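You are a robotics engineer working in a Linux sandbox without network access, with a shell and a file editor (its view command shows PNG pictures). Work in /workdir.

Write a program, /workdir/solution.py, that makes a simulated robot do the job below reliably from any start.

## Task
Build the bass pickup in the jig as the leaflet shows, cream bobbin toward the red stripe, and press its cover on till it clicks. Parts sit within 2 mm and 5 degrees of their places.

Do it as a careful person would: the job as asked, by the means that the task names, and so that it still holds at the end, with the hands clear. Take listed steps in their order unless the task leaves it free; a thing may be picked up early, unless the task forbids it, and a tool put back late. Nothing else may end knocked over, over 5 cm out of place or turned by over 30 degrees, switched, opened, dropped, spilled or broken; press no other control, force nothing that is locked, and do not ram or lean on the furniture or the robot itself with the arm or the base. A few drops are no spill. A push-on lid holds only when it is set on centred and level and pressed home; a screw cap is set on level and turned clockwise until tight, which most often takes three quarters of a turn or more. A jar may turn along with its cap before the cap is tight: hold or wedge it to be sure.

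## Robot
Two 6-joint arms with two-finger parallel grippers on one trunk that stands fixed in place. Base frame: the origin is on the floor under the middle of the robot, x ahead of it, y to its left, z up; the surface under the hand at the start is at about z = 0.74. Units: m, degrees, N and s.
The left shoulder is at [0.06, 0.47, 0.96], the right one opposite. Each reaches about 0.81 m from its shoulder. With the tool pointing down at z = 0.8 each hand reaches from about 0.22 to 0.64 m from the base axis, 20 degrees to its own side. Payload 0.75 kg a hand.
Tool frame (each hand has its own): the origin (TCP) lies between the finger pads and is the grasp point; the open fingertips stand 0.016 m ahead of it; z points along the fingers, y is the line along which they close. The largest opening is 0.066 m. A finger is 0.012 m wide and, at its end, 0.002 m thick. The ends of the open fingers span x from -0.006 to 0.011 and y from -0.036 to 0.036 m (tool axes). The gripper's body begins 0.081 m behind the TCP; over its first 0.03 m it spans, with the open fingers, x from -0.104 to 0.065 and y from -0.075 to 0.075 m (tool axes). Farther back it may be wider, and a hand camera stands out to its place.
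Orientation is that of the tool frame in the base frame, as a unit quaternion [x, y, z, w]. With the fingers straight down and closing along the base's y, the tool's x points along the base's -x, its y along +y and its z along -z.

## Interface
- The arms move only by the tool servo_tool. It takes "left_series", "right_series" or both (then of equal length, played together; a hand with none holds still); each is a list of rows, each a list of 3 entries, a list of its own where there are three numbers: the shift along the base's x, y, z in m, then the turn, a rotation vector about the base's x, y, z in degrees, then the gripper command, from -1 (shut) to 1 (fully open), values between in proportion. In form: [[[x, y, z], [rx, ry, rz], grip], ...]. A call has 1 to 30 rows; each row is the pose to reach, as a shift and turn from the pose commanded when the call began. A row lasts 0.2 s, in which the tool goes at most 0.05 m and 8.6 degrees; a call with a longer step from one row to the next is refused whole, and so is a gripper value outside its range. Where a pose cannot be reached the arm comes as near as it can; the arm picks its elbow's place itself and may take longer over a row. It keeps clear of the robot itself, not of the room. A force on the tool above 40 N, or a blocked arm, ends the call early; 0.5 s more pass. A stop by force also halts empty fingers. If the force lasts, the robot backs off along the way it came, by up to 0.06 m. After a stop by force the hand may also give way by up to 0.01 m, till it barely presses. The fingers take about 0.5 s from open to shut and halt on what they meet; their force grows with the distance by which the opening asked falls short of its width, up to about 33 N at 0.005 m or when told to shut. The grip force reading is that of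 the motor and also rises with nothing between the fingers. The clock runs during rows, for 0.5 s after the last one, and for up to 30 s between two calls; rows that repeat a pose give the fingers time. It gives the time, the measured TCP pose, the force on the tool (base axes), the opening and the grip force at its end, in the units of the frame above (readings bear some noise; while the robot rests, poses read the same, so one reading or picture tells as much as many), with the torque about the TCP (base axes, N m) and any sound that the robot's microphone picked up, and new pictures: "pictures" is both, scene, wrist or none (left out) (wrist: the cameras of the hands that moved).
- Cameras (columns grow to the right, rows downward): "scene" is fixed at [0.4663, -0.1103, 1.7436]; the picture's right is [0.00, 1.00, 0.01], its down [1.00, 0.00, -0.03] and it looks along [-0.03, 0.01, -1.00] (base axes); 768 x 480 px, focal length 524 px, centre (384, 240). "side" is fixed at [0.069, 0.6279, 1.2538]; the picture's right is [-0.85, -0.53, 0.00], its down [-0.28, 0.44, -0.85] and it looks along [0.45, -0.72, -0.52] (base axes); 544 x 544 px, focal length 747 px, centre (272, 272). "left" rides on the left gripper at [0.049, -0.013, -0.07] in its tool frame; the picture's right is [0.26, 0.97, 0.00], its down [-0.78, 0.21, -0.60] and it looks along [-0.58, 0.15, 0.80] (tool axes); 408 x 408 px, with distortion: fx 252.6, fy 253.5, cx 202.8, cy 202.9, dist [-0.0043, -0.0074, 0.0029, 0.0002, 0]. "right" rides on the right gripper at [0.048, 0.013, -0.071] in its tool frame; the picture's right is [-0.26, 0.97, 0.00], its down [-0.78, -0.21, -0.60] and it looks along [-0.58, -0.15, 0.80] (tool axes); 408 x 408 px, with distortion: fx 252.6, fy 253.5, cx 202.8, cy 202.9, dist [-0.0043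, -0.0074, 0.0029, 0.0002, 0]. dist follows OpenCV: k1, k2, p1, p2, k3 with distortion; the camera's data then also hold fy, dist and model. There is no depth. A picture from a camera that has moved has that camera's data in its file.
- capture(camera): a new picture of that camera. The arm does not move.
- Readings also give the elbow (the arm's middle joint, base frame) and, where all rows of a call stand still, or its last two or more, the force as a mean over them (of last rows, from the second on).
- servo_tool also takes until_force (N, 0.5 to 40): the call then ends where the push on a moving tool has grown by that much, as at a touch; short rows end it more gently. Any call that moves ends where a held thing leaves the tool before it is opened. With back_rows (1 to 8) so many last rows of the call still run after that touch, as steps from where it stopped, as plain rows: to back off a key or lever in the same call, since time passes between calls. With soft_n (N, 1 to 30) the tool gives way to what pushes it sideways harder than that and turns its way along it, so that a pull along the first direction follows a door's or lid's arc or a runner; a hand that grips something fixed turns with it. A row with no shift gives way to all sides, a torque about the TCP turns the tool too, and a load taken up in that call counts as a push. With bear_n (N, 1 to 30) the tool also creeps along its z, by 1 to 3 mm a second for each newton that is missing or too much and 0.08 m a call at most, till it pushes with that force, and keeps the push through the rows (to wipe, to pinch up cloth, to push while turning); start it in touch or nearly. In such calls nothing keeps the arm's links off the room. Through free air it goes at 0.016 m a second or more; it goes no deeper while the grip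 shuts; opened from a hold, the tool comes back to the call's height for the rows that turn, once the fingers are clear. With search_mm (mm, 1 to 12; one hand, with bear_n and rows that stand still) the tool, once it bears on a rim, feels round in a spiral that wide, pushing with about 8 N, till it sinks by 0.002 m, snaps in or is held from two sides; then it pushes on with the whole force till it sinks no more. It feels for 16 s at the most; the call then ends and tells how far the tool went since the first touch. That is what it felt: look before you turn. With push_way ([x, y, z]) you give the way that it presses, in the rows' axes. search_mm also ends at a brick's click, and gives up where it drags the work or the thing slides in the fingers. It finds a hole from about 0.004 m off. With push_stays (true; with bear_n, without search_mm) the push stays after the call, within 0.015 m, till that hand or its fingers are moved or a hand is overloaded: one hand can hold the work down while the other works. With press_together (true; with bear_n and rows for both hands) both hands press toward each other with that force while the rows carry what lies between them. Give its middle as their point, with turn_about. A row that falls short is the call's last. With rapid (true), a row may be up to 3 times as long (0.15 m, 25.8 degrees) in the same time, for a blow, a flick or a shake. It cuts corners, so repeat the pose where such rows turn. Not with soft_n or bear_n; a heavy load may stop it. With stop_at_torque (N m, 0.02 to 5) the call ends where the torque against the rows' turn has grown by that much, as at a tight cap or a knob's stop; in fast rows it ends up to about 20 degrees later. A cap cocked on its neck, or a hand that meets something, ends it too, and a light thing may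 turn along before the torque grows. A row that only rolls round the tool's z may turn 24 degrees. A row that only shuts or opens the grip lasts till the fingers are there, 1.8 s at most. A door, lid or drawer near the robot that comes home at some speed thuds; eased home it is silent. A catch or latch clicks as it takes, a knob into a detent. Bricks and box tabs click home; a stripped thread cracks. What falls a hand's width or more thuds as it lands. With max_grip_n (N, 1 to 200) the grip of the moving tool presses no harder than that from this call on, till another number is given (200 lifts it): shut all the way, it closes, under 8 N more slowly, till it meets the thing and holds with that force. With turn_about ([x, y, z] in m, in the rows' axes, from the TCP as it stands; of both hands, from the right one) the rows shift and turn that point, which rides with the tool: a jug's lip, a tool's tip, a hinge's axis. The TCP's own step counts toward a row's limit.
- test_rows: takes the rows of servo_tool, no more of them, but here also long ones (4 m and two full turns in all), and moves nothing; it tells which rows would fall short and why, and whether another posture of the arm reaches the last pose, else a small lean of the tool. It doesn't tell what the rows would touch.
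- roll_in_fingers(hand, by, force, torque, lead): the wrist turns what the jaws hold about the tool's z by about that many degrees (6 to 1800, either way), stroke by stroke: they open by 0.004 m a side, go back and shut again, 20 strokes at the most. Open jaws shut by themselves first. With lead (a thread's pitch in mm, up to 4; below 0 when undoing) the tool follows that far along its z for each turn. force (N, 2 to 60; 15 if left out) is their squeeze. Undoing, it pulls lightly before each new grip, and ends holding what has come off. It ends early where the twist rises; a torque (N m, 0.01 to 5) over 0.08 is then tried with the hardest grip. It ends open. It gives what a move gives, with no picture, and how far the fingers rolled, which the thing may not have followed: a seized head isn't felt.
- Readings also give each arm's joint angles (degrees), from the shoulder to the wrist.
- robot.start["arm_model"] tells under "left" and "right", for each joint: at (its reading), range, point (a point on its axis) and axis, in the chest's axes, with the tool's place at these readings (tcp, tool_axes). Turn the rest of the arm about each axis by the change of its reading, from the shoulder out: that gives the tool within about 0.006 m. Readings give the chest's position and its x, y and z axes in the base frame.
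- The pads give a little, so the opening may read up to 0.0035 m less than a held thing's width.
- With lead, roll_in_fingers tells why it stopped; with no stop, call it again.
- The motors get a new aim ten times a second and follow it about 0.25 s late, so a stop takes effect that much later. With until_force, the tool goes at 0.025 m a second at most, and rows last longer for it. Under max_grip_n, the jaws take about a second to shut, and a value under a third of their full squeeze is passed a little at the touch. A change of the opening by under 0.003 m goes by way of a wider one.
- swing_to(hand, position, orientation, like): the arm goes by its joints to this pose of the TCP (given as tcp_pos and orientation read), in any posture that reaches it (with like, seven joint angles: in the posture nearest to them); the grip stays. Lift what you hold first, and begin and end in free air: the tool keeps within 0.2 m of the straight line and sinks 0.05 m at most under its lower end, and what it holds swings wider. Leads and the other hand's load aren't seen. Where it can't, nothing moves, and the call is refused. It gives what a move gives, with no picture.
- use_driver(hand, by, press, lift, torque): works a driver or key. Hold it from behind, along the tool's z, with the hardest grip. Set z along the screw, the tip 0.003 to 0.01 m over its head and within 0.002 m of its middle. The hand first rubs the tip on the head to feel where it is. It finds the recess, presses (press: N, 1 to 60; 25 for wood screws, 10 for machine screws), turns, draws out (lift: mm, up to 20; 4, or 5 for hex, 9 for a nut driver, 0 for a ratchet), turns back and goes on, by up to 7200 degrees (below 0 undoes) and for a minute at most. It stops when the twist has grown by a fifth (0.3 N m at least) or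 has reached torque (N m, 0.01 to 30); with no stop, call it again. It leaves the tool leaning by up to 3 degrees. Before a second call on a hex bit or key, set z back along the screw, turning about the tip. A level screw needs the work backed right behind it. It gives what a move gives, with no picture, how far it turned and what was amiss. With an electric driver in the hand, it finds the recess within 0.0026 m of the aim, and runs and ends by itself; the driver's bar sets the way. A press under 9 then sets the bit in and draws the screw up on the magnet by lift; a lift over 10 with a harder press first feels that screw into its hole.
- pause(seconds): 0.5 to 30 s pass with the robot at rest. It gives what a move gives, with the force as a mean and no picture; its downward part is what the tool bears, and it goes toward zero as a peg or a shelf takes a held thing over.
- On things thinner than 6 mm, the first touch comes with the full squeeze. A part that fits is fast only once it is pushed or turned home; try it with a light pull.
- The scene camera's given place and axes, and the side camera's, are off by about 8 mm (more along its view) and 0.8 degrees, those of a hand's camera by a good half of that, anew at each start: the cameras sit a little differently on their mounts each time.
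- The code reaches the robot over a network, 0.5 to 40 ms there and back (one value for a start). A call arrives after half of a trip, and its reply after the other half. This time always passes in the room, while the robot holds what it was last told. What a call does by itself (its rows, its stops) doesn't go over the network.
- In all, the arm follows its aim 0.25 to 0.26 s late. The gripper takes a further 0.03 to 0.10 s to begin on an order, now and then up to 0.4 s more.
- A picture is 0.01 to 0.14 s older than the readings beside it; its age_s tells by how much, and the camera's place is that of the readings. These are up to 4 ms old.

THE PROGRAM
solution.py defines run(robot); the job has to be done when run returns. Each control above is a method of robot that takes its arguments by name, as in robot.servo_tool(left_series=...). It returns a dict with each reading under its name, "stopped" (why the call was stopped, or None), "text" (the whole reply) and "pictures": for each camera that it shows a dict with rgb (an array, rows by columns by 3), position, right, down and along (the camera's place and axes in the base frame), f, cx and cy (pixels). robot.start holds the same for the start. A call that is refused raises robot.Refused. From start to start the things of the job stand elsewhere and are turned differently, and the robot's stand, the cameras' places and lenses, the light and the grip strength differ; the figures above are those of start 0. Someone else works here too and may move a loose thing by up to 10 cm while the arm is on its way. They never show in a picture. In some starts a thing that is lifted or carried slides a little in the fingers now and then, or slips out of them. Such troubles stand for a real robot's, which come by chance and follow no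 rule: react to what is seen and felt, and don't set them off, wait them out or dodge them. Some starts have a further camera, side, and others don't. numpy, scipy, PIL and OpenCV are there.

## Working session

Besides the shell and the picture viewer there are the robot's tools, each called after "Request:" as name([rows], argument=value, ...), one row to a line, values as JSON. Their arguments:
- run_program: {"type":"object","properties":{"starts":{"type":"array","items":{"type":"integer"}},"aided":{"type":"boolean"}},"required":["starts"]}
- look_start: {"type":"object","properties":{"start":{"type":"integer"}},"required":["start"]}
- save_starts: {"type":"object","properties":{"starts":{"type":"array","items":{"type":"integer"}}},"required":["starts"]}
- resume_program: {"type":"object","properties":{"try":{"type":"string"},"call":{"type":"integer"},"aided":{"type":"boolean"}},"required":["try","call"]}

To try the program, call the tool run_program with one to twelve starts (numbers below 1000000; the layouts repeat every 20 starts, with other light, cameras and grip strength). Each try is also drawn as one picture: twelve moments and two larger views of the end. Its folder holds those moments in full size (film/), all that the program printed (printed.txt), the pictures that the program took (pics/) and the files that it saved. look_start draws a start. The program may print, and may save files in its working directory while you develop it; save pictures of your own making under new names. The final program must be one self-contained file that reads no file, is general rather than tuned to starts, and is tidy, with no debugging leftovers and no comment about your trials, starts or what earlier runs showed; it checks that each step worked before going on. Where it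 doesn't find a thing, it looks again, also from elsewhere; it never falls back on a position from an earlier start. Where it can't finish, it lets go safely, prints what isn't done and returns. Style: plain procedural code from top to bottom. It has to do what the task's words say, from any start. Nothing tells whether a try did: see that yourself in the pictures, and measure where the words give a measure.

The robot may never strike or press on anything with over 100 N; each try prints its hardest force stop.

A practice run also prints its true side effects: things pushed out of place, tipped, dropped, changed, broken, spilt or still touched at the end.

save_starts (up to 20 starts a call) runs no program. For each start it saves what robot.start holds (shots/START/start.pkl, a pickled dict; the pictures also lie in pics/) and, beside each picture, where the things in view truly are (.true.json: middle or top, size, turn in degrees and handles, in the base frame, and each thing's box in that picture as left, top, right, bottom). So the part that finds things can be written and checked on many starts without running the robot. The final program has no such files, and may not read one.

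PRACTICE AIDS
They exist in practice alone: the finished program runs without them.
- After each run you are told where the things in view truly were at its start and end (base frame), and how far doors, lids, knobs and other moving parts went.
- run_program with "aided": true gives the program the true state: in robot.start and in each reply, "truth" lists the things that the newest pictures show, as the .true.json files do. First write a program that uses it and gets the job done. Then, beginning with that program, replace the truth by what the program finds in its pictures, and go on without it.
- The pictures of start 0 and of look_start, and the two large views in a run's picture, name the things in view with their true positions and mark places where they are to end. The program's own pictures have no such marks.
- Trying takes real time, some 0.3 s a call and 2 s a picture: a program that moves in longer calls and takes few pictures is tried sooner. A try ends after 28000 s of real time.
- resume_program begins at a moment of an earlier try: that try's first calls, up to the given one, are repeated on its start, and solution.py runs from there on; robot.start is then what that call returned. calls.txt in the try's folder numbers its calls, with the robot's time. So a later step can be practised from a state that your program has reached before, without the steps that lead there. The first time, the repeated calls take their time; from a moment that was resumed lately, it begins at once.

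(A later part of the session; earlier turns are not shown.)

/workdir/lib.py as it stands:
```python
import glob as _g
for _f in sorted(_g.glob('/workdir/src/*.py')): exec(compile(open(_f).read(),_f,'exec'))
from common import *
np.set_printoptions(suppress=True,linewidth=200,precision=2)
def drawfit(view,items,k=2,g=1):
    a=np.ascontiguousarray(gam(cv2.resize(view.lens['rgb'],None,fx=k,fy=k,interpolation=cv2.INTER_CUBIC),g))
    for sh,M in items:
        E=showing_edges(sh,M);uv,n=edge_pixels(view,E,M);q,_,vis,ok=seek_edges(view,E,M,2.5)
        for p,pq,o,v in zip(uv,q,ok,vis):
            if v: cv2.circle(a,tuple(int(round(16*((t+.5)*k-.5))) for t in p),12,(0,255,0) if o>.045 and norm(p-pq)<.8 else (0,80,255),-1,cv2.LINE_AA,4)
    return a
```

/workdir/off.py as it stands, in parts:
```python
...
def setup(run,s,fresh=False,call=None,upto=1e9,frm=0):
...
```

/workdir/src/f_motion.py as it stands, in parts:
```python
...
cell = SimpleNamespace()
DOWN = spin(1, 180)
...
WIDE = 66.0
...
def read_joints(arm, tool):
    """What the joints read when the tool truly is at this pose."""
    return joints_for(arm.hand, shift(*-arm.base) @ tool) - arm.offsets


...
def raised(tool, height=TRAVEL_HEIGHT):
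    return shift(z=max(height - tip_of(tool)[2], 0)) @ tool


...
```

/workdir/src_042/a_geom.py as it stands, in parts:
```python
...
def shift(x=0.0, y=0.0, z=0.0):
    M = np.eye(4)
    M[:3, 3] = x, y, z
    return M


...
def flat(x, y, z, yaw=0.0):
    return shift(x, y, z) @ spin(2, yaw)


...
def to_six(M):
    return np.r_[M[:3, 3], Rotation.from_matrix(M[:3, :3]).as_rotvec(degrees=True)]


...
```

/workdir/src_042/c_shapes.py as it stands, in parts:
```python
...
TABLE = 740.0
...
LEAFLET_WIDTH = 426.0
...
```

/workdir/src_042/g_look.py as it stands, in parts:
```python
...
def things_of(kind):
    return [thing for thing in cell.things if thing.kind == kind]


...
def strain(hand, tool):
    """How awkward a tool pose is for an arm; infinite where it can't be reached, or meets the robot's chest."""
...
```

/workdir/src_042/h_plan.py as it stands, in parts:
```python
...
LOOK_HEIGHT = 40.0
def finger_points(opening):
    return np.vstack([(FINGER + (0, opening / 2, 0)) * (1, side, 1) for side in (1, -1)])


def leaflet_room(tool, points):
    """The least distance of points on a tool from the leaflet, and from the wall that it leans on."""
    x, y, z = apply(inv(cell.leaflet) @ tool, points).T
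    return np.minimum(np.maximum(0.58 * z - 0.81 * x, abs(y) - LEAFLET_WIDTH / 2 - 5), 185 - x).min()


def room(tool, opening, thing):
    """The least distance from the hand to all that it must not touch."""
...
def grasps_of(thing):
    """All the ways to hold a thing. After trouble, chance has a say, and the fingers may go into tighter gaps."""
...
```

```bash
cd /workdir && cat src/f_motion.py && cat off.py && cat src/e_survey.py
```

```text
# ---------------------------------------------------------------- moving the arms

cell = SimpleNamespace()

DOWN = spin(1, 180)
TIP = np.array([3.5, 0.0, 15.9])
WIDE = 66.0
TRAVEL_HEIGHT = TABLE + 85
CHEST_FRONT = 175.0

# A joint rests while its command leads it by REST_LEAD, give or take its SLACK.
REST_LEAD = np.array([0.0, -1.15, -0.4, 0.0, 0.0, 0.0])
SLACK = np.array([0.14, 1.15, 0.55, 0.16, 0.29, 0.22])


class Trouble(Exception):
    """A step went wrong."""


class Lost(Trouble):
    """A thing has to be looked for anew."""


def make_arm(hand):
    mount = {"right": (48.0, 12.8, -70.7, -25.63, -33.39, 100.81), "left": (48.0, -12.7, -71.6, -31.12, -23.96, 72.44)}
    return SimpleNamespace(hand=hand, mount=from_six(mount[hand]), offsets=np.zeros(6), base=np.zeros(3),
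                           bias=np.zeros(6), opening=WIDE, command=None, in_step=False, parked=False,
                           held=None, hold=None, span=None)


def true_pose(arm, joints):
    return shift(*arm.base) @ link_frames(arm.hand, joints + arm.offsets)[-1]


def read_joints(arm, tool):
    """What the joints read when the tool truly is at this pose."""
    return joints_for(arm.hand, shift(*-arm.base) @ tool) - arm.offsets


def tip_of(tool):
    return apply(tool, TIP)


def tip_gap(goal, tool):
    return gap(goal @ shift(*TIP), tool @ shift(*TIP))


def tip_slopes(hand, joints):
    """How the fingertips shift and turn for a degree of each joint."""
    frames = link_frames(hand, joints)
    axes = [frame[:3, axis] for frame, axis in zip(frames, JOINT_AXES)]
    return np.array([np.r_[np.radians(np.cross(axis, tip_of(frames[-1]) - frame[:3, 3])), axis]
                     for frame, axis in zip(frames, axes)]).T


def damped_solve(slopes, error, weights, damping):
    slopes, error = slopes * np.array(weights)[:, None], error * weights
    return np.linalg.solve(slopes.T @ slopes + np.eye(6) * damping, slopes.T @ error)


def note_reply(reply):
    """Keeps a reply, and the joint angles that best agree with its coarse angles and its noisy tool pose."""
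    cell.reply = reply
    cell.clicked |= any("heard" in line and ("snap" in line or "click" in line) for line in reply["text"].splitlines())
    for hand, arm in cell.arms.items():
        read = shift(*np.array(reply[hand + "_tcp_pos"]) * 1000)
        read[:3, :3] = Rotation.from_quat(reply[hand + "_orientation"]).as_matrix()
        coarse = mirrored(hand, np.delete(reply[hand + "_joint angles"], 2))
        arm.joints = coarse + damped_solve(tip_slopes(hand, coarse), tip_gap(read, link_frames(hand, coarse)[-1]), np.ones(6), 5)
        arm.tool = true_pose(arm, arm.joints)
        arm.width = reply[hand + "_width"] * 1000
    dbg_reply(reply)  #DBG


def lose_step(arm):
    """The robot's own command is no longer known: take it to be where the arm would rest."""
    arm.command, arm.in_step = link_frames(arm.hand, arm.joints + REST_LEAD)[-1], False


def play(arm, poses, **options):
    """Commands these poses (as the motors count), with rows between where a step is too long."""
    rows = [arm.command]
    for pose in poses:
        last, way = rows[-1], gap(pose, rows[-1])
        count = int(max(norm(way[:3]) / 48, norm(way[3:]) / 8.3)) + 1
        rows += [moved(last, way * (i + 1) / count) for i in range(count)]
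    for first in range(1, len(rows), 20):
        ways = [gap(row, arm.command) for row in rows[first:first + 20]]
        series = [[(way[:3] / 1000).tolist(), way[3:].tolist(), float(arm.opening / 33 - 1)] for way in ways]
        arm.command = rows[first:first + 20][-1]
        note_reply(cell.robot.servo_tool(**{arm.hand + "_series": series}, **options))
        if cell.reply["stopped"] or "out of reach" in cell.reply["text"]:
            lose_step(arm)
            raise Trouble(f"the {arm.hand} arm {(cell.reply['stopped'] or 'fell short').split(';')[0]}")


def set_opening(arm, opening, **options):
    arm.opening = min(opening, WIDE)
    play(arm, [arm.command], **options)


def regain_step(arm):
    """An absolute move, in free air, after which the robot's command is known again."""
    try:
        note_reply(cell.robot.swing_to(hand=arm.hand, position=(arm.command[:3, 3] / 1000).tolist(),
                                       orientation=Rotation.from_matrix(arm.command[:3, :3]).as_quat().tolist(),
                                       like=list(cell.reply[arm.hand + "_joint angles"])))
        arm.in_step = True
    except cell.robot.Refused:
        arm.in_step = False
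        dbg_print("swing refused")  #DBG


def glide(arm, stops, pace=40.0):
    """Goes through true tool poses without feedback, each joint led by its slack."""
    poses, joints, height = [], arm.joints, tip_of(arm.tool)[2]
    arm.bias *= 0.5
    for stop in stops:
        way = read_joints(arm, stop) - joints
        span = gap(stop, true_pose(arm, joints))
        count = int(max(norm(span[:3]) / pace, norm(span[3:]) / 7, abs(way).max() / 9)) + 1
        lead = REST_LEAD + arm.bias + SLACK * np.clip(way / 0.2, -1, 1)
        for share in np.arange(1, count + 1) / count:
            between = joints + share * way
            dip = height + share * (tip_of(stop)[2] - height) - tip_of(true_pose(arm, between))[2]
            poses.append(shift(z=max(dip, 0)) @ link_frames(arm.hand, between + lead)[-1])
        joints, height = joints + way, tip_of(stop)[2]
    dbg_glide(arm, stops)  #DBG
    play(arm, poses)


def drawn_back(tool, distance):
    """The pose moved as nearly upward as can be without sweeping the pads sideways."""
    way = (0, 0, 1) - tool[:3, 1] * tool[2, 1]
    return shift(*way / norm(way) * distance) @ tool


def raised(tool, height=TRAVEL_HEIGHT):
    return shift(z=max(height - tip_of(tool)[2], 0)) @ tool


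def hand_points(arm):
    """Points on a hand and on what it holds, in the tool's frame."""
    load = apply(arm.hold, box_corners(0, 0, *arm.held.shape.size)) if arm.held else finger_points(WIDE)
    return np.vstack([BODY, TIP, load])


def route(arm, stops):
    """The poses that the tool passes on its way through these stops."""
    joints = [arm.joints] + [read_joints(arm, stop) for stop in stops]
    return [true_pose(arm, between) for ends in zip(joints, joints[1:]) for between in np.linspace(*ends, 20)]


def detour(arm, goal):
    """Stops that take the hand up and back round the leaflet, if the way to a goal would come near it."""
    def rooms(way):
        return np.array([leaflet_room(true_pose(arm, joints), hand_points(arm)) for joints in way])

    way = np.linspace(*(read_joints(arm, raised(tool, TABLE + 40)) for tool in (arm.tool, goal)), 30)
    enough = min(20, *rooms(way[[0, -1]])) - 2
    tight = np.flatnonzero(rooms(way) < enough)
    if not len(tight):
        return []
    way = folded = way[tight[0] - 1:tight[-1] + 2]
    while rooms(folded).min() < enough and folded[:, 1].min() > 0:
        folded = folded + (0, -2, 2, 0, 0, 0)
    dbg_print("detour", tight[[0, -1]], rooms(way).min().round(), (folded - way)[0, 2])  #DBG
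    return [true_pose(arm, joints) for joints in (way[0], folded[0], folded[-1], way[-1])]


def carrying_height(arm, stops):
    """The height of the fingertips at which the hand and what it holds clear all that is on the way."""
    points = np.array([apply(tool, hand_points(arm)) - (0, 0, tip_of(tool)[2]) for tool in route(arm, stops)])
    others = [thing for thing in cell.things if thing is not arm.held]
    return TABLE + 15 + (np.maximum(heights_at(points, others, 35), 20) - points[..., 2]).max()


def travel(arm, goal):
    """Up, across and down to a pose, with the other arm out of the way."""
    for other in cell.arms.values():
        if other is not arm:
            park(other)
    arm.parked = False
    cross(arm, goal)


def cross(arm, goal):
    between = detour(arm, goal)
    height = carrying_height(arm, between + [goal]) if arm.held else TRAVEL_HEIGHT
    stops = [raised(arm.tool, height)] if tip_of(arm.tool)[2] < height - 3 else []
    if not arm.in_step:
        glide(arm, stops)
        regain_step(arm)
        stops = []
    stops += [raised(stop, height) for stop in between]
    if tip_of(goal)[2] < height - 3:
        stops.append(raised(goal, height))
    glide(arm, [stop for stop in stops for _ in range(2)] + [goal])


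def park(arm):
    if not arm.parked:
        side = SIDE[arm.hand]
        cross(arm, flat(255, -400 * side, TABLE + 240, 0) @ DOWN)
        arm.parked = True


def tip_error(arm, goal):
    return tip_gap(goal, arm.tool)


def steer(arm, goal, bear=None):
    """One step of feedback toward a true tool pose. With bear, the shoulder's command leads by that much instead.

    The large joints stick too much for small corrections, so the wrist makes those.
    """
    step, error = read_joints(arm, goal) - arm.joints, tip_error(arm, goal)
    if abs(step).max() < 2:
        stuck = abs(step[:3]) < (0.2, 0, 0.25 / np.sin(np.radians(arm.joints[2] - 5) / 2))
        stuck[1] = stuck[2] and bear is None and abs(error[2]) < 0.8
        step = 0.7 * damped_solve(tip_slopes(arm.hand, arm.joints + arm.offsets), error,
                                  (1, 1, 0.3, 0.5, 0.5, 0.7), 0.01 + np.r_[stuck * (30, 1e4, 1e4), 0, 0, 0])
    lead = REST_LEAD + arm.bias + SLACK * (0.7, 1, 1, 0.7, 0.7, 0.7) * np.clip(step / 0.15, -1, 1) + step
    if bear is not None:
        lead[1] = bear
    before = arm.joints
    play(arm, [link_frames(arm.hand, before + lead)[-1]])
    lag = np.clip(before + step - arm.joints, -0.3, 0.3) * (1, 2 * (bear is None), 1, 1, 1, 1)
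    arm.bias = np.clip(arm.bias + 0.3 * lag, -1.0, 1.0)
    dbg_steer(arm, goal, step, lead, before)  #DBG


def height_over(arm, goal):
    return -tip_error(arm, goal)[2]


def miss_of(arm, goal, half_length):
    """How far aside the fingertips, or the ends of what they hold, would end if the shoulder alone took them to the goal's height."""
    error, swing = tip_error(arm, goal), tip_slopes(arm.hand, arm.joints + arm.offsets)[:, 1]
    error = error - swing * error[2] / swing[2]
    return np.hypot(norm(error[:2]), np.radians(error[5]) * half_length)


def settle(arm, goal, within, heights, half_length=10.0, tries=14):
    """Steers in free air till the fingertips are lined up with the goal, and between two heights over it."""
    for _ in range(tries):
        level = heights[0] < height_over(arm, goal) < heights[1] and norm(tip_error(arm, goal)[3:5]) < 0.8 + within
        if level and miss_of(arm, goal, half_length) < within:
            return True
        swing = tip_slopes(arm.hand, arm.joints + arm.offsets)[:3, 1]
        steer(arm, shift(*swing / swing[2] * np.mean(heights)) @ goal, REST_LEAD[1] if level else None)
    return False


def lower(arm, goal, bear=0.6):
    """Lets the fingertips sink to the goal's height or till they rest on something. Gives the height that is left."""
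    lead = -0.35
    while height_over(arm, goal) > 0 and lead < bear + 0.2:
        height = height_over(arm, goal)
        steer(arm, shift(z=max(height - 1.5, 0)) @ goal, min(lead, bear))
        lead += 0.25 if height - height_over(arm, goal) < 0.4 else 0.01
    return height_over(arm, goal)


def ease_off(arm):
    """Stops bearing down, and stays in place."""
    steer(arm, arm.tool, REST_LEAD[1])


def wiggle(arm, frame):
    """Rubs the held thing lightly to and fro in the plane of a frame, so that it can drop into its place."""
    slopes, poses = tip_slopes(arm.hand, arm.joints + arm.offsets), []
    for i in range(1, 19):
        way = frame[:3, :3] @ (1.8 * np.sin(np.radians(20 * i)), 0.9 * np.sin(np.radians(80 * i)), 0)
        step = damped_solve(slopes, np.r_[way, 0, 0, 0.5 * np.sin(np.radians(50 * i))],
                            (1, 1, 0, 0, 0, 1), (1e4, 1e4, 1e4, 0.01, 0.01, 0.01))
        lead = REST_LEAD + arm.bias + step + 1.4 * SLACK * np.clip(step / 0.2, -1, 1)
        lead[1] = 0.25
        poses.append(link_frames(arm.hand, arm.joints + lead)[-1])
    play(arm, poses)


from sv import *
import glob as _g
def setup(run,s,fresh=False,call=None,upto=1e9,frm=0):
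    fs=sorted(_g.glob(rdir(run,s)+'/state*.pkl'),key=lambda f:int(f.split('state')[-1][:-4]))
    vars(cell).update(pickle.load(open(fs[0] if call is None else rdir(run,s)+f'/state{call}.pkl','rb')))
    for t in cell.things: t.shape=LYING[t.kind] if t.shape.size[2]!=SHAPES[t.kind].size[2] else SHAPES[t.kind]
    vars(cell).update(misses=[],troubles=0,chance=np.random.default_rng(0))
    if fresh: vars(cell).update(arms={h:make_arm(h) for h in('left','right')},things=[],built=[],ground=MAP[...,0]<640,sides=(-450,300),leaflet=flat(650,0,TABLE))
    if isinstance(cell.leaflet, tuple): cell.leaflet = flat(cell.leaflet[0], cell.leaflet[2] - 214, TABLE)
    V=views(run,s,upto,frm)
    for v in V.values(): v.arm=cell.arms[v.hand];vars(v.arm).setdefault("joints",v.joints);v.width=v.reply[v.hand+'_width']*1000
    return V
def uniq(V,pat):
    out={}
    for v in V.values():
        if re.match(pat,v.tag): out.setdefault(v.reply['time'] if v.tag not in('fingers','survey','cal') else v.joints.tobytes(),v)
    return list(out.values())
import lib
for k in ('dbg_fit','dbg_survey','dbg_print','dbg_cal','dbg_mark','dbg_spotted','dbg_detour','dbg_glide'): setattr(lib,k,lambda *a:0)
# ---------------------------------------------------------------- finding things anywhere on the table

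MAP_STEP = 2.0
MAP = np.stack(np.meshgrid(np.arange(230, 750, MAP_STEP), np.arange(-580, 540, MAP_STEP), indexing="ij"), -1)

# Ranges of (brightness, green over red, blue over green), as logarithms against the table's colour.
COLOURS = {
    "table": ((-0.9, -0.07, -0.09), (0.25, 0.08, 0.09)),
    "wood": ((0.15, -0.03, -0.3), (0.8, 0.16, -0.06)),
    "shaded wood": ((-0.5, 0.08, -0.3), (0.8, 0.15, 0.0)),
    "red": ((-1.2, -2.0, -0.3), (0.4, -0.5, 0.6)),
    "copper": ((-1.0, -0.6, -0.9), (0.8, -0.04, -0.22)),
    "green": ((-1.2, 0.55, -0.3), (0.1, 1.2, 0.1)),
    "grey": ((-1.6, 0.14, 0.1), (-0.1, 0.4, 0.45)),
    "white": ((0.3, 0.12, 0.06), (1.4, 0.4, 0.4)),
    "cream": ((0.5, 0.15, -0.08), (1.3, 0.35, 0.12)),
    "metal": ((0.15, 0.12, 0.1), (1.5, 0.45, 0.45)),
    "paper": ((0.2, 0.08, -0.05), (1.5, 0.45, 0.45)),
}


def top_view(views, height):
    """The views blended into a map from above, true at this height over the table, and what of it is in sight."""
    total, weights = np.zeros((*MAP.shape[:2], 3)), np.zeros(MAP.shape[:2])
    for view in views:
        aside = norm(MAP - view.pose[:2, 3], axis=2) / (view.pose[2, 3] - TABLE)
        uv = np.zeros(MAP.shape)
        uv[aside < 1.3] = pixels(view, apply(inv(view.pose), np.insert(MAP[aside < 1.3], 2, TABLE + height, 1)))
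        seen = in_sight(view, uv)
        logs = np.log(sample(view.image, uv) + 10)
        brown = seen & (abs(logs[..., 0] - logs[..., 1] - 0.3) < 0.15) & (MAP[..., 0] > 280)
        if brown.sum() > 300:
            weight = seen * np.exp(-(aside / 0.55) ** 2)
            total += (logs - np.median(logs[brown], 0)) * weight[..., None]
            weights += weight
    logs = total / (weights[..., None] + 1e-9)
    return np.dstack([logs.mean(2), logs[..., 1] - logs[..., 0], logs[..., 2] - logs[..., 1]]), weights > 0


def colour_map(top, colour):
    (low, high), (tones, seen) = COLOURS[colour], top
    beyond = np.maximum(np.maximum(low - tones, tones - high), 0) / (0.2, 0.07, 0.07)
    return (np.clip(1 - norm(beyond, axis=2), 0, 1) * seen).astype(np.float32)


def outside(points, M, x, y, length, width):
    """How far points of the plane lie outside a rectangle; negative within it."""
    local = (points - M[:2, 3]) @ spin(2, yaw_of(M))[:2, :2] - (x, y)
    return np.maximum(abs(local[..., 0]) - length / 2, abs(local[..., 1]) - width / 2)


def peaks_of(scores, count, spacing):
    scores, found = scores.copy(), []
    for _ in range(count):
        index = np.unravel_index(scores.argmax(), scores.shape)
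        found.append((index, scores[index]))
        scores[norm(MAP - MAP[index], axis=2) < spacing] = -9
    return found


def patch_scores(shade, yaws, x, y, length, width, rim):
    """For each yaw and place: how far the shade fills a rectangle, or its rim, and not what is around it."""
    ticks = np.arange(-int(length * 0.3 + y / 2) - 6, int(length * 0.3 + y / 2) + 7) * MAP_STEP
    grid, scores = np.stack(np.meshgrid(ticks, ticks, indexing="ij"), -1), []
    for yaw in yaws:
        depth = outside(grid, spin(2, yaw), x, y, length, width)
        depth = np.maximum(depth, -rim - depth) if rim else depth
        within, around = depth < 0, (depth > 2.5) & (depth < 9)
        scores.append(cv2.filter2D(shade, -1, (within / within.sum() - 1.5 * around / around.sum()).astype(np.float32)))
    return np.array(scores)


def confirm(views, shape, pose):
    """The share of a shape's edges that the clearest views show near a pose, and the pose set right by them."""
    def clearness(view):
        M = inv(view.pose) @ pose
        return in_sight(view, pixels(view, apply(M, shape.edges[:, :3]))).mean() ** 2 / norm(M[:3, 3])

    shares = []
    for view in sorted(views, key=clearness, reverse=True)[:3]:
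        guess, doubt = inv(view.pose) @ pose, (1, 1, 0.1, 0.1, 0.1, 0.5) if shares else (3, 3, 0.1, 0.1, 0.1, 4)
        if shape is SHAPES["rack"] and not shares:
            guess = sweep(view, shape, guess, 20)
        match = fit(view, shape, guess, doubt, (4, 3, 2))
        if not shares or match.seen > len(shape.edges) / 4:
            pose = pose if shares else view.pose @ match.pose
            shares.append(match.share)
    return np.mean(shares), pose


def spot_parts(views, kind, shape, floor, free):
    """The best places for a kind of thing, by its colours and edges, at this height in the free part of the map."""
    yaws = np.arange(0, 360, 6) if kind == "jig" else np.arange(0, 180, 3 if shape.size[1] < 10 else 5)
    top, spotted = top_view(views, floor + shape.size[2]), []
    scores = np.mean([patch_scores(colour_map(top, colour), yaws, *patch) for colour, *patch in shape.patches], 0)
    for index, score in peaks_of(scores.max(0) * free, 3, 22):
        if score > 0.15:
            share, pose = confirm(views, shape, flat(*MAP[index], TABLE + floor, yaws[scores[:, index[0], index[1]].argmax()]))
            spotted.append(SimpleNamespace(kind=kind, shape=shape, pose=pose, state="loose", score=(score + share) / 2))
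    return spotted


def spot_poles(views, kind, shape, floor, free):
    """The best places for poles of a metal, by their gleam and edges, at this height in the free part of the map."""
    yaws, spotted = [0] if shape.round else np.arange(0, 180, 15), []
    tones, seen = top = top_view(views, floor + shape.size[2] - 1)
    bare = (np.maximum(colour_map(top, "table"), floor > 0) * free)[..., None]
    tones = tones - cv2.blur(tones * bare, (21, 21)) / (cv2.blur(bare, (21, 21))[..., None] + 0.01)
    gleam = tones[..., 0] + np.clip(tones[..., 1], -1, 0.2) + np.clip(-0.7 * tones[..., 2], 0, 0.4)
    shade = (np.clip(gleam / 0.3, 0, 1) * np.where(free, 1, 0.15) * seen).astype(np.float32)
    scores = patch_scores(shade, yaws, 0, 0, shape.size[0] - 3, 6, 0)
    for index, score in peaks_of(scores.max(0) * free, 18, 11):
        if score > 0 and (cv2.blur(tones, (5, 5))[index][2] < 0) == (kind == "gold pole"):
            share, pose = confirm(views, shape, flat(*MAP[index], TABLE + floor, yaws[scores[:, index[0], index[1]].argmax()]))
            spotted.append(SimpleNamespace(kind=kind, shape=shape, pose=pose, state="loose", score=(score + share) / 2))
    return spotted


def spot_leaflet(top):
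    """The pose of the middle of the standing leaflet's foot."""
    x, y = MAP[:, 0, 0], MAP[0, :, 1]
    paper = cv2.blur(colour_map(top, "paper"), (7, 1)) * (y > cell.sides[0]) * (y < cell.sides[1]) > 0.4
    behind_jig = x > things_of("jig")[0].pose[0, 3] + 55
    rows = [row for row in np.flatnonzero(behind_jig) if np.ptp(longest_run(paper[row])) > 140]
    if not rows:
        raise Trouble("the leaflet isn't in sight")
    band = paper[rows[0] - 3:rows[0] + 12]
    middle = y[np.convolve(band.sum(0), np.ones(int(LEAFLET_WIDTH / MAP_STEP)), "same").argmax()]
    feet, quarter = x[rows[0] - 3 + band.argmax(0)], LEAFLET_WIDTH / 4
    right, left = (np.median(feet[abs(y - middle - side * quarter) < quarter]) for side in (-1, 1))
    return flat((right + left) / 2 - 3, middle, TABLE, np.degrees((right - left) / (2 * quarter)))


def longest_run(row):
    """Where, in y, the longest run of set cells in a row of the map begins and ends."""
    bounds = np.flatnonzero(np.diff(np.r_[0, row, 0])).reshape(-1, 2)
    return MAP[0, 0, 1] + MAP_STEP * max(bounds, key=np.ptp, default=np.zeros(2))


def spot_surroundings(views):
    """Finds the table's front and sides, the leaflet, and where parts can lie."""
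    top = top_view(views, 0)
    x, y = MAP[..., 0], MAP[..., 1]
    table = colour_map(top, "table") > 0.7
    cell.sides = longest_run((table & (x > 330) & (x < 590)).sum(0) > 12)
    cell.front = x[np.argmax(table.sum(1) > 0.7 * table.sum(1).max()), 0]
    cell.leaflet = spot_leaflet(top)
    back, aside, _ = np.moveaxis(apply(inv(cell.leaflet), np.insert(MAP, 2, TABLE, 2)), 2, 0)
    under_leaflet = (back > -6) & (abs(aside) < LEAFLET_WIDTH / 2 + 3 + 0.3 * back)
    cell.ground = (x > cell.front) & (y > cell.sides[0] + 6) & (y < 500) & ~under_leaflet
```

```bash
cd /workdir && ls runs/044_start147 | head -50; grep -n "TROUBLE\|survey\|plan " runs/044_start147/*.txt | cut -c1-200 | head -60
```

```text
calls.txt
film
film.png
log.txt
pics
printed.txt
solution.py
state123.pkl
state179.pkl
state228.pkl
state268.pkl
state327.pkl
state369.pkl
state75.pkl
state809.pkl
steer.pkl
views.pkl
runs/044_start147/log.txt:13:[42 t54] #13 survey 0/0 
runs/044_start147/log.txt:14:[42 t54] #14 survey 0/0 
runs/044_start147/log.txt:15:[42 t54] #15 survey 0/0 
runs/044_start147/log.txt:16:[42 t54] #16 survey 0/0 
runs/044_start147/log.txt:17:[42 t54] #17 survey 0/0 
runs/044_start147/log.txt:18:[42 t54] #18 survey 0/0 
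runs/044_start147/log.txt:19:[42 t54] #19 survey 0/0 
runs/044_start147/log.txt:20:[42 t54] #20 survey 0/0 
runs/044_start147/log.txt:21:[42 t54] #21 survey 0/0 
runs/044_start147/log.txt:22:[42 t54] #22 survey 0/0 
runs/044_start147/log.txt:23:[42 t54] #23 survey 0/0 
runs/044_start147/log.txt:24:[42 t54] #24 survey 0/0 
runs/044_start147/log.txt:25:[42 t54] survey jig-0(538,-142,95):0.79 hold-0(421,80,88):0.73 cove-0(581,-366,96):0.82
runs/044_start147/log.txt:81:[75 t156] #75 survey 0/0 
runs/044_start147/log.txt:82:[75 t156] #76 survey 0/0 
runs/044_start147/log.txt:83:[75 t156] #77 survey 0/0 
runs/044_start147/log.txt:84:[75 t156] #78 survey 0/0 
runs/044_start147/log.txt:85:[75 t156] #79 survey 0/0 
runs/044_start147/log.txt:86:[75 t156] #80 survey 0/0 
runs/044_start147/log.txt:87:[75 t156] #81 survey 0/0 
runs/044_start147/log.txt:88:[75 t156] #82 survey 0/0 
runs/044_start147/log.txt:89:[75 t156] #83 survey 0/0 
runs/044_start147/log.txt:90:[75 t156] #84 survey 0/0 
runs/044_start147/log.txt:91:[75 t156] #85 survey 0/0 
runs/044_start147/log.txt:92:[75 t156] #86 survey 0/0 
runs/044_start147/log.txt:93:[75 t156] #87 survey 0/0 
runs/044_start147/log.txt:94:[75 t156] #88 survey 0/0 
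runs/044_start147/log.txt:95:[75 t156] #89 survey 0/0 
runs/044_start147/log.txt:96:[75 t156] #90 survey 0/0 
runs/044_start147/log.txt:97:[75 t156] #91 survey 0/0 
runs/044_start147/log.txt:98:[75 t156] #92 survey 0/0 
runs/044_start147/log.txt:99:[75 t156] #93 survey 0/0 
runs/044_start147/log.txt:100:[75 t156] #94 survey 0/0 
runs/044_start147/log.txt:101:[75 t156] survey cove0(584,-360,89):0.96 rack-0(447,-354,10):0.52 base14(392,-363,100):0.85 crea0(644,171,56):0.86 spac14(519,-341,100):0.98 spac14(488,-346,100):0.97 fer
runs/044_start147/log.txt:103:[75 t156] plan base plate 2.6 right [ 3.  0. 16.  0. -0.  0.] [ 526. -140.  758.   -0.   -0.  -90.] True
runs/044_start147/log.txt:143:[123 t237] plan ferrite bar 1.8 right [ 4.  0. 16.  0.  3.  0.] [ 526. -141.  760.   -0.    0.  -90.] True
runs/044_start147/log.txt:194:[179 t292] plan spacer 2.2 right [ 4.  0. 16.  0.  3.  0.] [ 544. -141.  760.   -0.    0.  -90.] True
runs/044_start147/log.txt:241:[228 t343] plan spacer 1.8 right [ 4.  0. 16.  0.  3.  0.] [ 508. -141.  760.   -0.    0.  -90.] True
runs/044_start147/log.txt:282:[268 t387] plan black bobbin 0.6 right [ -7.   0.  21. -19.   0. 179.] [ 538. -141.  766.   -0.    0.   90.] True
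runs/044_start147/log.txt:290:[284 t406] TROUBLE test drop
runs/044_start147/log.txt:292:[327 t468] #129 survey 0/0 
runs/044_start147/log.txt:293:[327 t468] #130 survey 0/0 
runs/044_start147/log.txt:294:[327 t468] #131 survey 0/0 
runs/044_start147/log.txt:295:[327 t468] #132 survey 0/0 
runs/044_start147/log.txt:296:[327 t468] #133 survey 0/0 
runs/044_start147/log.txt:297:[327 t468] #134 survey 0/0 
runs/044_start147/log.txt:298:[327 t468] #135 survey 0/0 
runs/044_start147/log.txt:299:[327 t468] #136 survey 0/0 
runs/044_start147/log.txt:300:[327 t468] #137 survey 0/0 
runs/044_start147/log.txt:301:[327 t468] #138 survey 0/0 
runs/044_start147/log.txt:302:[327 t468] #139 survey 0/0 
runs/044_start147/log.txt:303:[327 t468] #140 survey 0/0 
runs/044_start147/log.txt:304:[327 t468] survey rack0(446,-354,10):0.92 blac0(458,-194,94):0.82
runs/044_start147/log.txt:306:[327 t468] plan black bobbin 2.8 right [ 7.  0. 21.  0. 12.  0.] [ 538. -141.  766.   -0.   -0.  -90.] True
runs/044_start147/log.txt:347:[369 t524] plan cream bobbin 17.3 left [  -7.    5.   22.   18.  -29. -175.] [380. -50. 740.   0.   0. -60.] False
runs/044_start147/log.txt:349:[374 t544] TROUBLE the cream bobbin isn't where it was
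runs/044_start147/log.txt:350:[412 t592] #150 survey 0/0 
runs/044_start147/log.txt:351:[412 t592] #151 survey 0/0 
runs/044_start147/log.txt:352:[412 t592] #152 survey 0/0 
runs/044_start147/log.txt:353:[412 t592] #153 survey 0/0 
```

```bash
cd /workdir && grep -v "#[0-9]* survey" runs/044_start147/log.txt | tail -32 | cut -c1-220; tail -20 runs/044_start147/printed.txt | cut -c1-200; rm -f v/a.png; python sv.py 044 147 '149,150-153,156-158' 4 1
```

```text
[368 t523]    own base plate 65 85 [ 0.09 -0.26  0.05]
[368 t523]    own ferrite bar 43 47 [ 0.08 -0.1  -0.06]
[368 t523]    own spacer 86 96 [-0.    0.33 -0.  ]
[368 t523] #148 seated black bobbin 143/164 [ 0.31 -0.14  0.42 -0.65 -0.08 -0.16]
[368 t523] result 0.4324954084492298 0.6077644576980328 False
[369 t524] MARK cream bobbin
[369 t524] plan cream bobbin 17.3 left [  -7.    5.   22.   18.  -29. -175.] [380. -50. 740.   0.   0. -60.] False
[374 t544] #149 locate cream bobbin 32/164 [-14.38 -15.44   0.11  -0.02   0.02   2.1 ]
[374 t544] TROUBLE the cream bobbin isn't where it was
[412 t592] survey rack-0(446,-354,10):0.92 crea0(612,94,57):0.86
[412 t592] TROUBLE no hand can get at the cream bobbin
[451 t657] survey rack-0(446,-353,10):0.90 crea0(612,93,57):0.87
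[451 t657] TROUBLE no hand can press on the cream bobbin
[490 t723] survey rack-0(446,-354,10):0.90 crea0(613,93,57):0.77
[490 t723] TROUBLE no hand can press on the cream bobbin
[530 t791] survey rack-0(446,-353,10):0.93 crea0(612,93,57):0.66
[530 t791] TROUBLE no hand can press on the cream bobbin
[570 t858] survey rack-0(447,-354,10):0.93 crea0(622,108,57):0.58
[570 t858] TROUBLE no hand can press on the cream bobbin
[610 t926] survey rack0(446,-354,10):0.91 crea-0(603,79,57):0.57
[610 t926] TROUBLE no hand can press on the cream bobbin
[650 t993] survey rack0(447,-354,10):0.91 crea0(613,94,57):0.56
[650 t993] TROUBLE no hand can press on the cream bobbin
[688 t1058] survey rack0(446,-354,10):0.93 crea0(622,107,57):0.47
[688 t1058] TROUBLE no hand can press on the cream bobbin
[728 t1124] survey rack-0(447,-354,10):0.91 crea0(612,93,57):0.46
[728 t1124] TROUBLE no hand can press on the cream bobbin
[767 t1189] survey rack-0(446,-354,10):0.89 crea0(594,65,57):0.49
[767 t1189] TROUBLE no hand can press on the cream bobbin
[808 t1254] survey rack-0(447,-354,10):0.90 crea0(622,108,57):0.41
[808 t1254] TROUBLE no hand can press on the cream bobbin
[809 t1267] MARK end
Trying again: test drop.
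Trying again: the cream bobbin isn't where it was.
Trying again: no hand can get at the cream bobbin.
Trying again: no hand can press on the cream bobbin.
Trying again: no hand can press on the cream bobbin.
Trying again: no hand can press on the cream bobbin.
Trying again: no hand can press on the cream bobbin.
Trying again: no hand can press on the cream bobbin.
Trying again: no hand can press on the cream bobbin.
Trying again: no hand can press on the cream bobbin.
Trying again: no hand can press on the cream bobbin.
Trying again: no hand can press on the cream bobbin.
Trying again: no hand can press on the cream bobbin.
Giving up: the cream bobbin couldn't be put in. Not done: cream bobbin, silver pole, silver pole, silver pole, silver pole, silver pole, gold pole, gold pole, gold pole, gold pole, gold pole, cover
```

View /workdir/v/a.png

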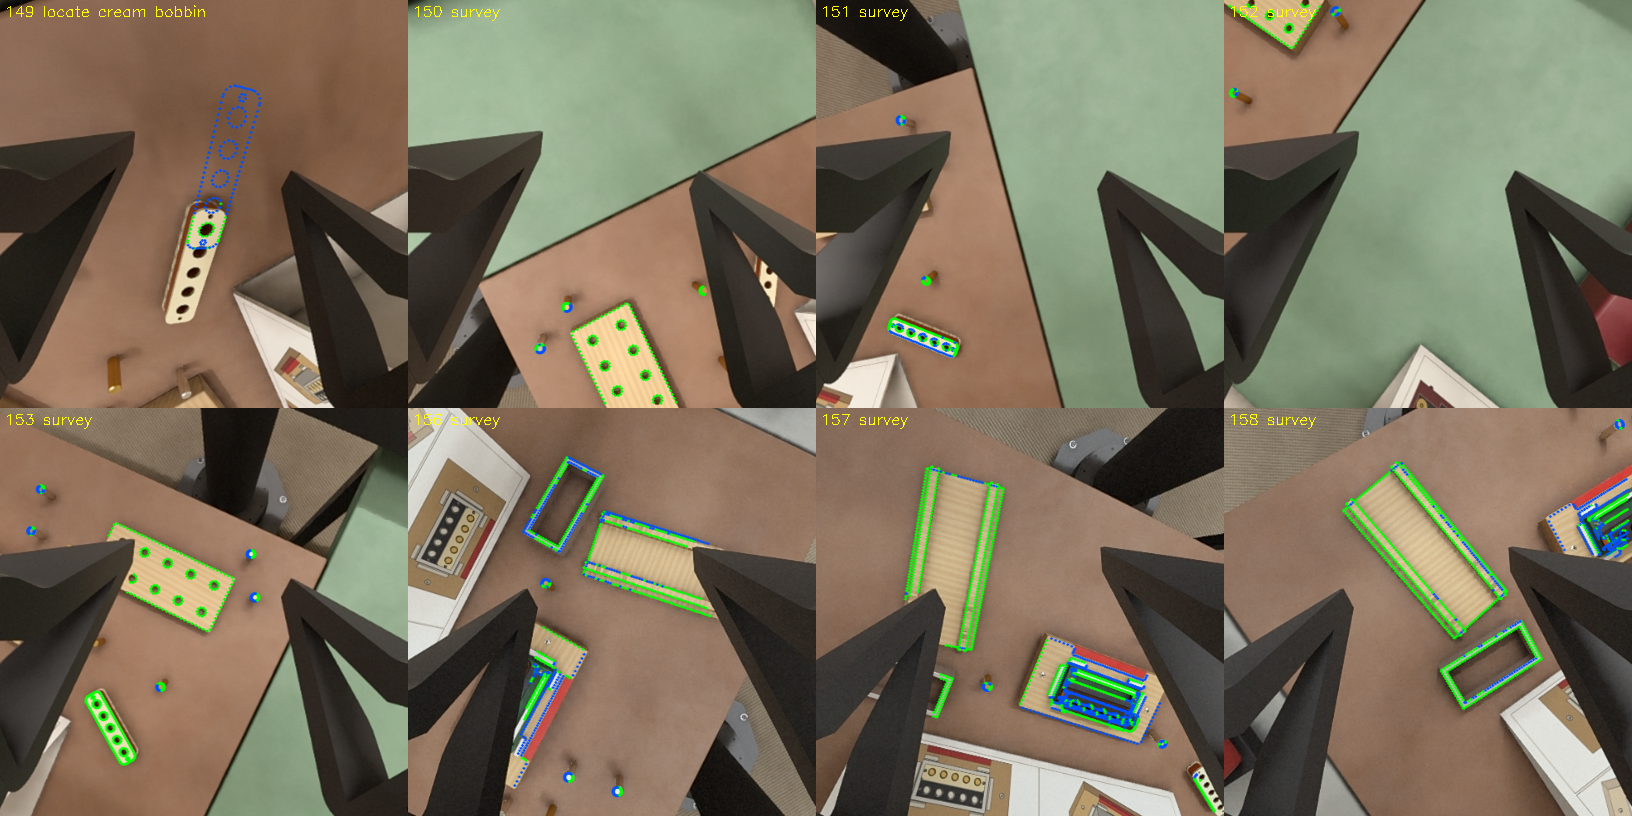

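```bash
cd /workdir && cat src/b_arm.py && cat > t80.py <<'E'
from off import *
V=setup('044',147,call=369,upto=0)
print(to_six(cell.leaflet).round(), LEAFLET_WIDTH, cell.sides)
t=things_of('cream bobbin')[0]; t.pose=flat(612,94,TABLE,57)
import collections
for hand,arm in cell.arms.items():
    c=collections.Counter(); rows=[]
    for g in grasps_of(t):
        tool=t.pose@g.pose
        s=strain(hand,tool); r=room(tool,g.opening,t); l=leaflet_room(shift(z=LOOK_HEIGHT)@tool,finger_points(WIDE))-4; s2=strain(hand,raised(tool))
        c[(s<np.inf,s2<np.inf,r>1,l>1)]+=1
        if s<np.inf: rows.append((to_six(g.pose@DOWN).round(),round(s,1),round(s2,1),round(r,1),round(l,1),read_joints(arm,tool).round()))
    print(hand,c)
    for r in rows[:25]: print(*r)
E
python t80.py
```

```text
# ---------------------------------------------------------------- the arms' geometry

SIDE = {"right": 1, "left": -1}
UPPER_ARM, ELBOW_BEND, FOREARM, HAND = 305.85, 11.227, 300.0, 199.7
JOINT_AXES = (2, 1, 1, 2, 1, 2)
LINKS = (shift(), shift(59.55, 0, 300), shift(z=FOREARM), shift(), shift(), shift(z=HAND))
JOINT_LOW = np.array([-170, -100, 27, -170, 12, -171])
JOINT_HIGH = np.array([170, 67, 170, 170, 122, 171])


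def shoulder(hand):
    return np.array([60.0, -470.0 * SIDE[hand], 960.0])


def mirrored(hand, joints):
    return np.multiply(joints, (SIDE[hand], 1, 1, SIDE[hand], 1, SIDE[hand]))


def link_frames(hand, joints):
    """The frame after each joint and, last, the tool's. Joints turn the same way in both arms."""
    frames, M = [], shift(*shoulder(hand))
    for axis, angle, link in zip(JOINT_AXES, joints, LINKS):
        frames.append(M @ spin(axis, angle))
        M = frames[-1] @ link
    return frames + [M]


def joints_for(hand, tool):
    """Joint angles for a tool pose; beyond reach the elbow comes out straight."""
    wrist = tool[:3, 3] - HAND * tool[:3, 2] - shoulder(hand)
    span = min(norm(wrist), UPPER_ARM + FOREARM - 1e-6)
    heading = np.degrees(np.arctan2(wrist[1], wrist[0]))
    bend = np.degrees(np.arccos((span ** 2 - UPPER_ARM ** 2 - FOREARM ** 2) / (2 * UPPER_ARM * FOREARM)))
    lean = np.degrees(np.arccos(wrist[2] / norm(wrist))
                      - np.arccos((span ** 2 + UPPER_ARM ** 2 - FOREARM ** 2) / (2 * UPPER_ARM * span)))
    M = spin(1, -lean - bend) @ spin(2, -heading) @ tool
    rolls = np.degrees([np.arctan2(M[1, 2], M[0, 2]), np.arctan2(M[2, 1], -M[2, 0])])
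    return np.array([heading, lean - ELBOW_BEND, bend + ELBOW_BEND, rolls[0], tilt_of(M), rolls[1]])

Traceback (most recent call last):
  File "/workdir/t80.py", line 2, in <module>
    V=setup('044',147,call=369,upto=0)
  File "/workdir/off.py", line 4, in setup
    fs=sorted(_g.glob(rdir(run,s)+'/state*.pkl'),key=lambda f:int(f.split('state')[-1][:-4]))
                      ~~~~^^^^^^^
  File "/workdir/common.py", line 55, in rdir
    return sorted(glob.glob(f'/workdir/runs/{run:03d}_start{s}' ) or glob.glob(f'/workdir/runs/{run:03d}_*'))[0]
                                            ^^^^^^^^^
ValueError: Unknown format code 'd' for object of type 'str'
```

```bash
cd /workdir && sed -i "s/setup('044'/setup(44/" t80.py && python t80.py
```

```text
[ 638. -166.  740.    0.    0.    2.] 426.0 [-562.  250.]
left Counter({(False, False, np.True_, np.True_): 342, (False, False, np.False_, np.True_): 190})
right Counter({(False, False, np.True_, np.True_): 342, (False, False, np.False_, np.True_): 190})
```

```bash
cd /workdir && cat t61.py; cat dbg.py | grep -n "def dbg_spotted" -A8; grep -n "def dbg_survey" -A14 dbg.py; cat x_drop.py
```

```text
from off import *
import time,sys,lib
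L=pickle.load(open('layouts.pkl','rb'));log=[]
def fake_glide(arm,stops,pace=40):
    if not stops: return
    r=min(leaflet_room(t,hand_points(arm)) for t in route(arm,stops))
    if r<10: log.append(f'LEAF{r:.0f}')
    J=np.array([read_joints(arm,s) for s in stops])
    if (J<JOINT_LOW).any() or (J>JOINT_HIGH).any(): log.append('LIMIT')
    at(arm,stops[-1])
def at(arm,t): arm.joints=read_joints(arm,t);arm.tool=t
lib.glide=fake_glide;lib.dbg_print=lambda *a:log.append(f'det{a[2]:.0f}/{a[3]:.0f}' if a[0]=='detour' else f'{a[1][:2]}{a[2]}')
for s in [s for s in L if len(sys.argv)<2 or str(s) in sys.argv[1:]]:
    vars(cell).update(pickle.loads(L[s]));log.clear();t0=time.time()
    for t in cell.things: t.shape=SHAPES[t.kind]
    for a in cell.arms.values(): a.in_step=True
    try:
        for kind,b,place,rim,floor in STEPS:
            base=things_of(b)[0];t=choose(kind,base);final=False
            while not final:
                arm,g,end,final=plan_carry(t,either_way(t,base.pose@place))
                travel(arm,shift(z=40)@t.pose@g.pose);at(arm,shift(z=15)@t.pose@g.pose);arm.held,arm.hold=t,inv(g.pose)
                travel(arm,shift(z=rim+22 if final else 25)@end@g.pose);arm.held=None;t.pose=end;at(arm,shift(z=25)@end@g.pose)
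            t.state='built';t.pose=base.pose@place
    except Trouble as e: log.append(str(e))
    print(s,round(time.time()-t0),*log,flush=True)
26:def dbg_spotted(S):
27-    if S and 'pole' in S[0].kind: dbg_print('spotted', *map(dbg_name, sorted(S, key=lambda t: -t.score)[:9]))
28-def dbg_cal(sightings, marks):
29-    for arm in cell.arms.values(): dbg_print('cal', arm.hand, arm.offsets, arm.base, to_six(inv(make_arm(arm.hand).mount) @ arm.mount))
30-    R = np.array([to_six(inv(true_pose(v.arm, v.joints) @ v.arm.mount @ s) @ m.pose) for v, m, s, r in sightings])
31-    dbg_print('cal resid', len(R), abs(R).max(0), R.std(0), [to_six(m.pose)[[0, 1, 5]] for m in marks])
32-def dbg_glide(arm, stops):
33-    if stops:
34-        P = hand_points(arm); r = min(leaflet_room(t, P) for t in route(arm, stops)[::2])
22:def dbg_survey(sets, kinds):
23-    for v in sum(sets, []): dbg_fit('survey', v, [(t.shape, inv(v.pose) @ t.pose) for t in cell.things], SimpleNamespace(found=0, seen=0))
24-    dbg_print('survey', *[f'{'' if t.shape is SHAPES[t.kind] else 'L'}{t.kind[:4]}{t.pose[2,3]-TABLE:.0f}({t.pose[0,3]:.0f},{t.pose[1,3]:.0f},{yaw_of(t.pose):.0f}):{t.score:.2f}' for t in cell.things if t.state == 'loose' and t.kind in kinds])
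25-def dbg_name(t): return f"{'' if t.shape is SHAPES[t.kind] else 'L'}{t.kind[:2]}{abs(t.pose[2,3]-TABLE):.0f}({t.pose[0,3]:.0f},{t.pose[1,3]:.0f}){t.score:.2f}"
26-def dbg_spotted(S):
27-    if S and 'pole' in S[0].kind: dbg_print('spotted', *map(dbg_name, sorted(S, key=lambda t: -t.score)[:9]))
28-def dbg_cal(sightings, marks):
29-    for arm in cell.arms.values(): dbg_print('cal', arm.hand, arm.offsets, arm.base, to_six(inv(make_arm(arm.hand).mount) @ arm.mount))
30-    R = np.array([to_six(inv(true_pose(v.arm, v.joints) @ v.arm.mount @ s) @ m.pose) for v, m, s, r in sightings])
31-    dbg_print('cal resid', len(R), abs(R).max(0), R.std(0), [to_six(m.pose)[[0, 1, 5]] for m in marks])
32-def dbg_glide(arm, stops):
33-    if stops:
34-        P = hand_points(arm); r = min(leaflet_room(t, P) for t in route(arm, stops)[::2])
35-        if r < 8: dbg_print('NEARLEAF', round(r, 1), tip_of(stops[-1]), arm.opening)
36-def dbg_mark(tag):
import os
_insert = insert
_R = SimpleNamespace(rng=None, done=set())
def insert(arm, base, place, rim, floor):
    _R.rng = _R.rng or np.random.default_rng(int(abs(arm.offsets.sum()) * 1e6))
    k = len(cell.built)
    if k not in _R.done:
        _R.done.add(k)
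        if _R.rng.random() < DROP_P[k]:
            goal = shift(z=rim + 22) @ base.pose @ place @ inv(arm.hold)
            u = _R.rng.random(); h = carrying_height(arm, [goal])
            mid = raised(true_pose(arm, arm.joints + u * (read_joints(arm, goal) - arm.joints)), h)
            roll = _R.rng.uniform(-1, 1) * DROP_ROLL[k]
            rolled = mid @ shift(*TIP) @ spin(0, roll) @ shift(*-TIP)
            if strain(arm.hand, rolled) < 3 and leaflet_room(rolled, hand_points(arm)) > 15: mid = rolled
            if leaflet_room(mid, hand_points(arm)) > 10:
                travel(arm, mid); set_opening(arm, arm.span + 8); glide(arm, [shift(z=5) @ arm.tool]); set_opening(arm, 0)
                dbg_print('DROP', round(u, 1), round(roll), tip_of(arm.tool))
                raise Trouble('test drop')
    return _insert(arm, base, place, rim, floor)
DROP_P = [.35, .25, .15, .15, .45, .45] + [.1] * 10 + [0]
DROP_ROLL = [8, 30, 25, 25, 35, 35] + [15] * 10 + [8]
```

```bash
cd /workdir && grep -l "pressed" runs/04[0-4]*/log.txt | while read f; do grep -B3 -A3 "pressed" $f | grep -v "#[0-9]* survey" | grep -A3 -B3 "no hand" | sed "s|^|${f:5:12} |" | cut -c1-170; done | head -30
```

```text
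(no output)
```

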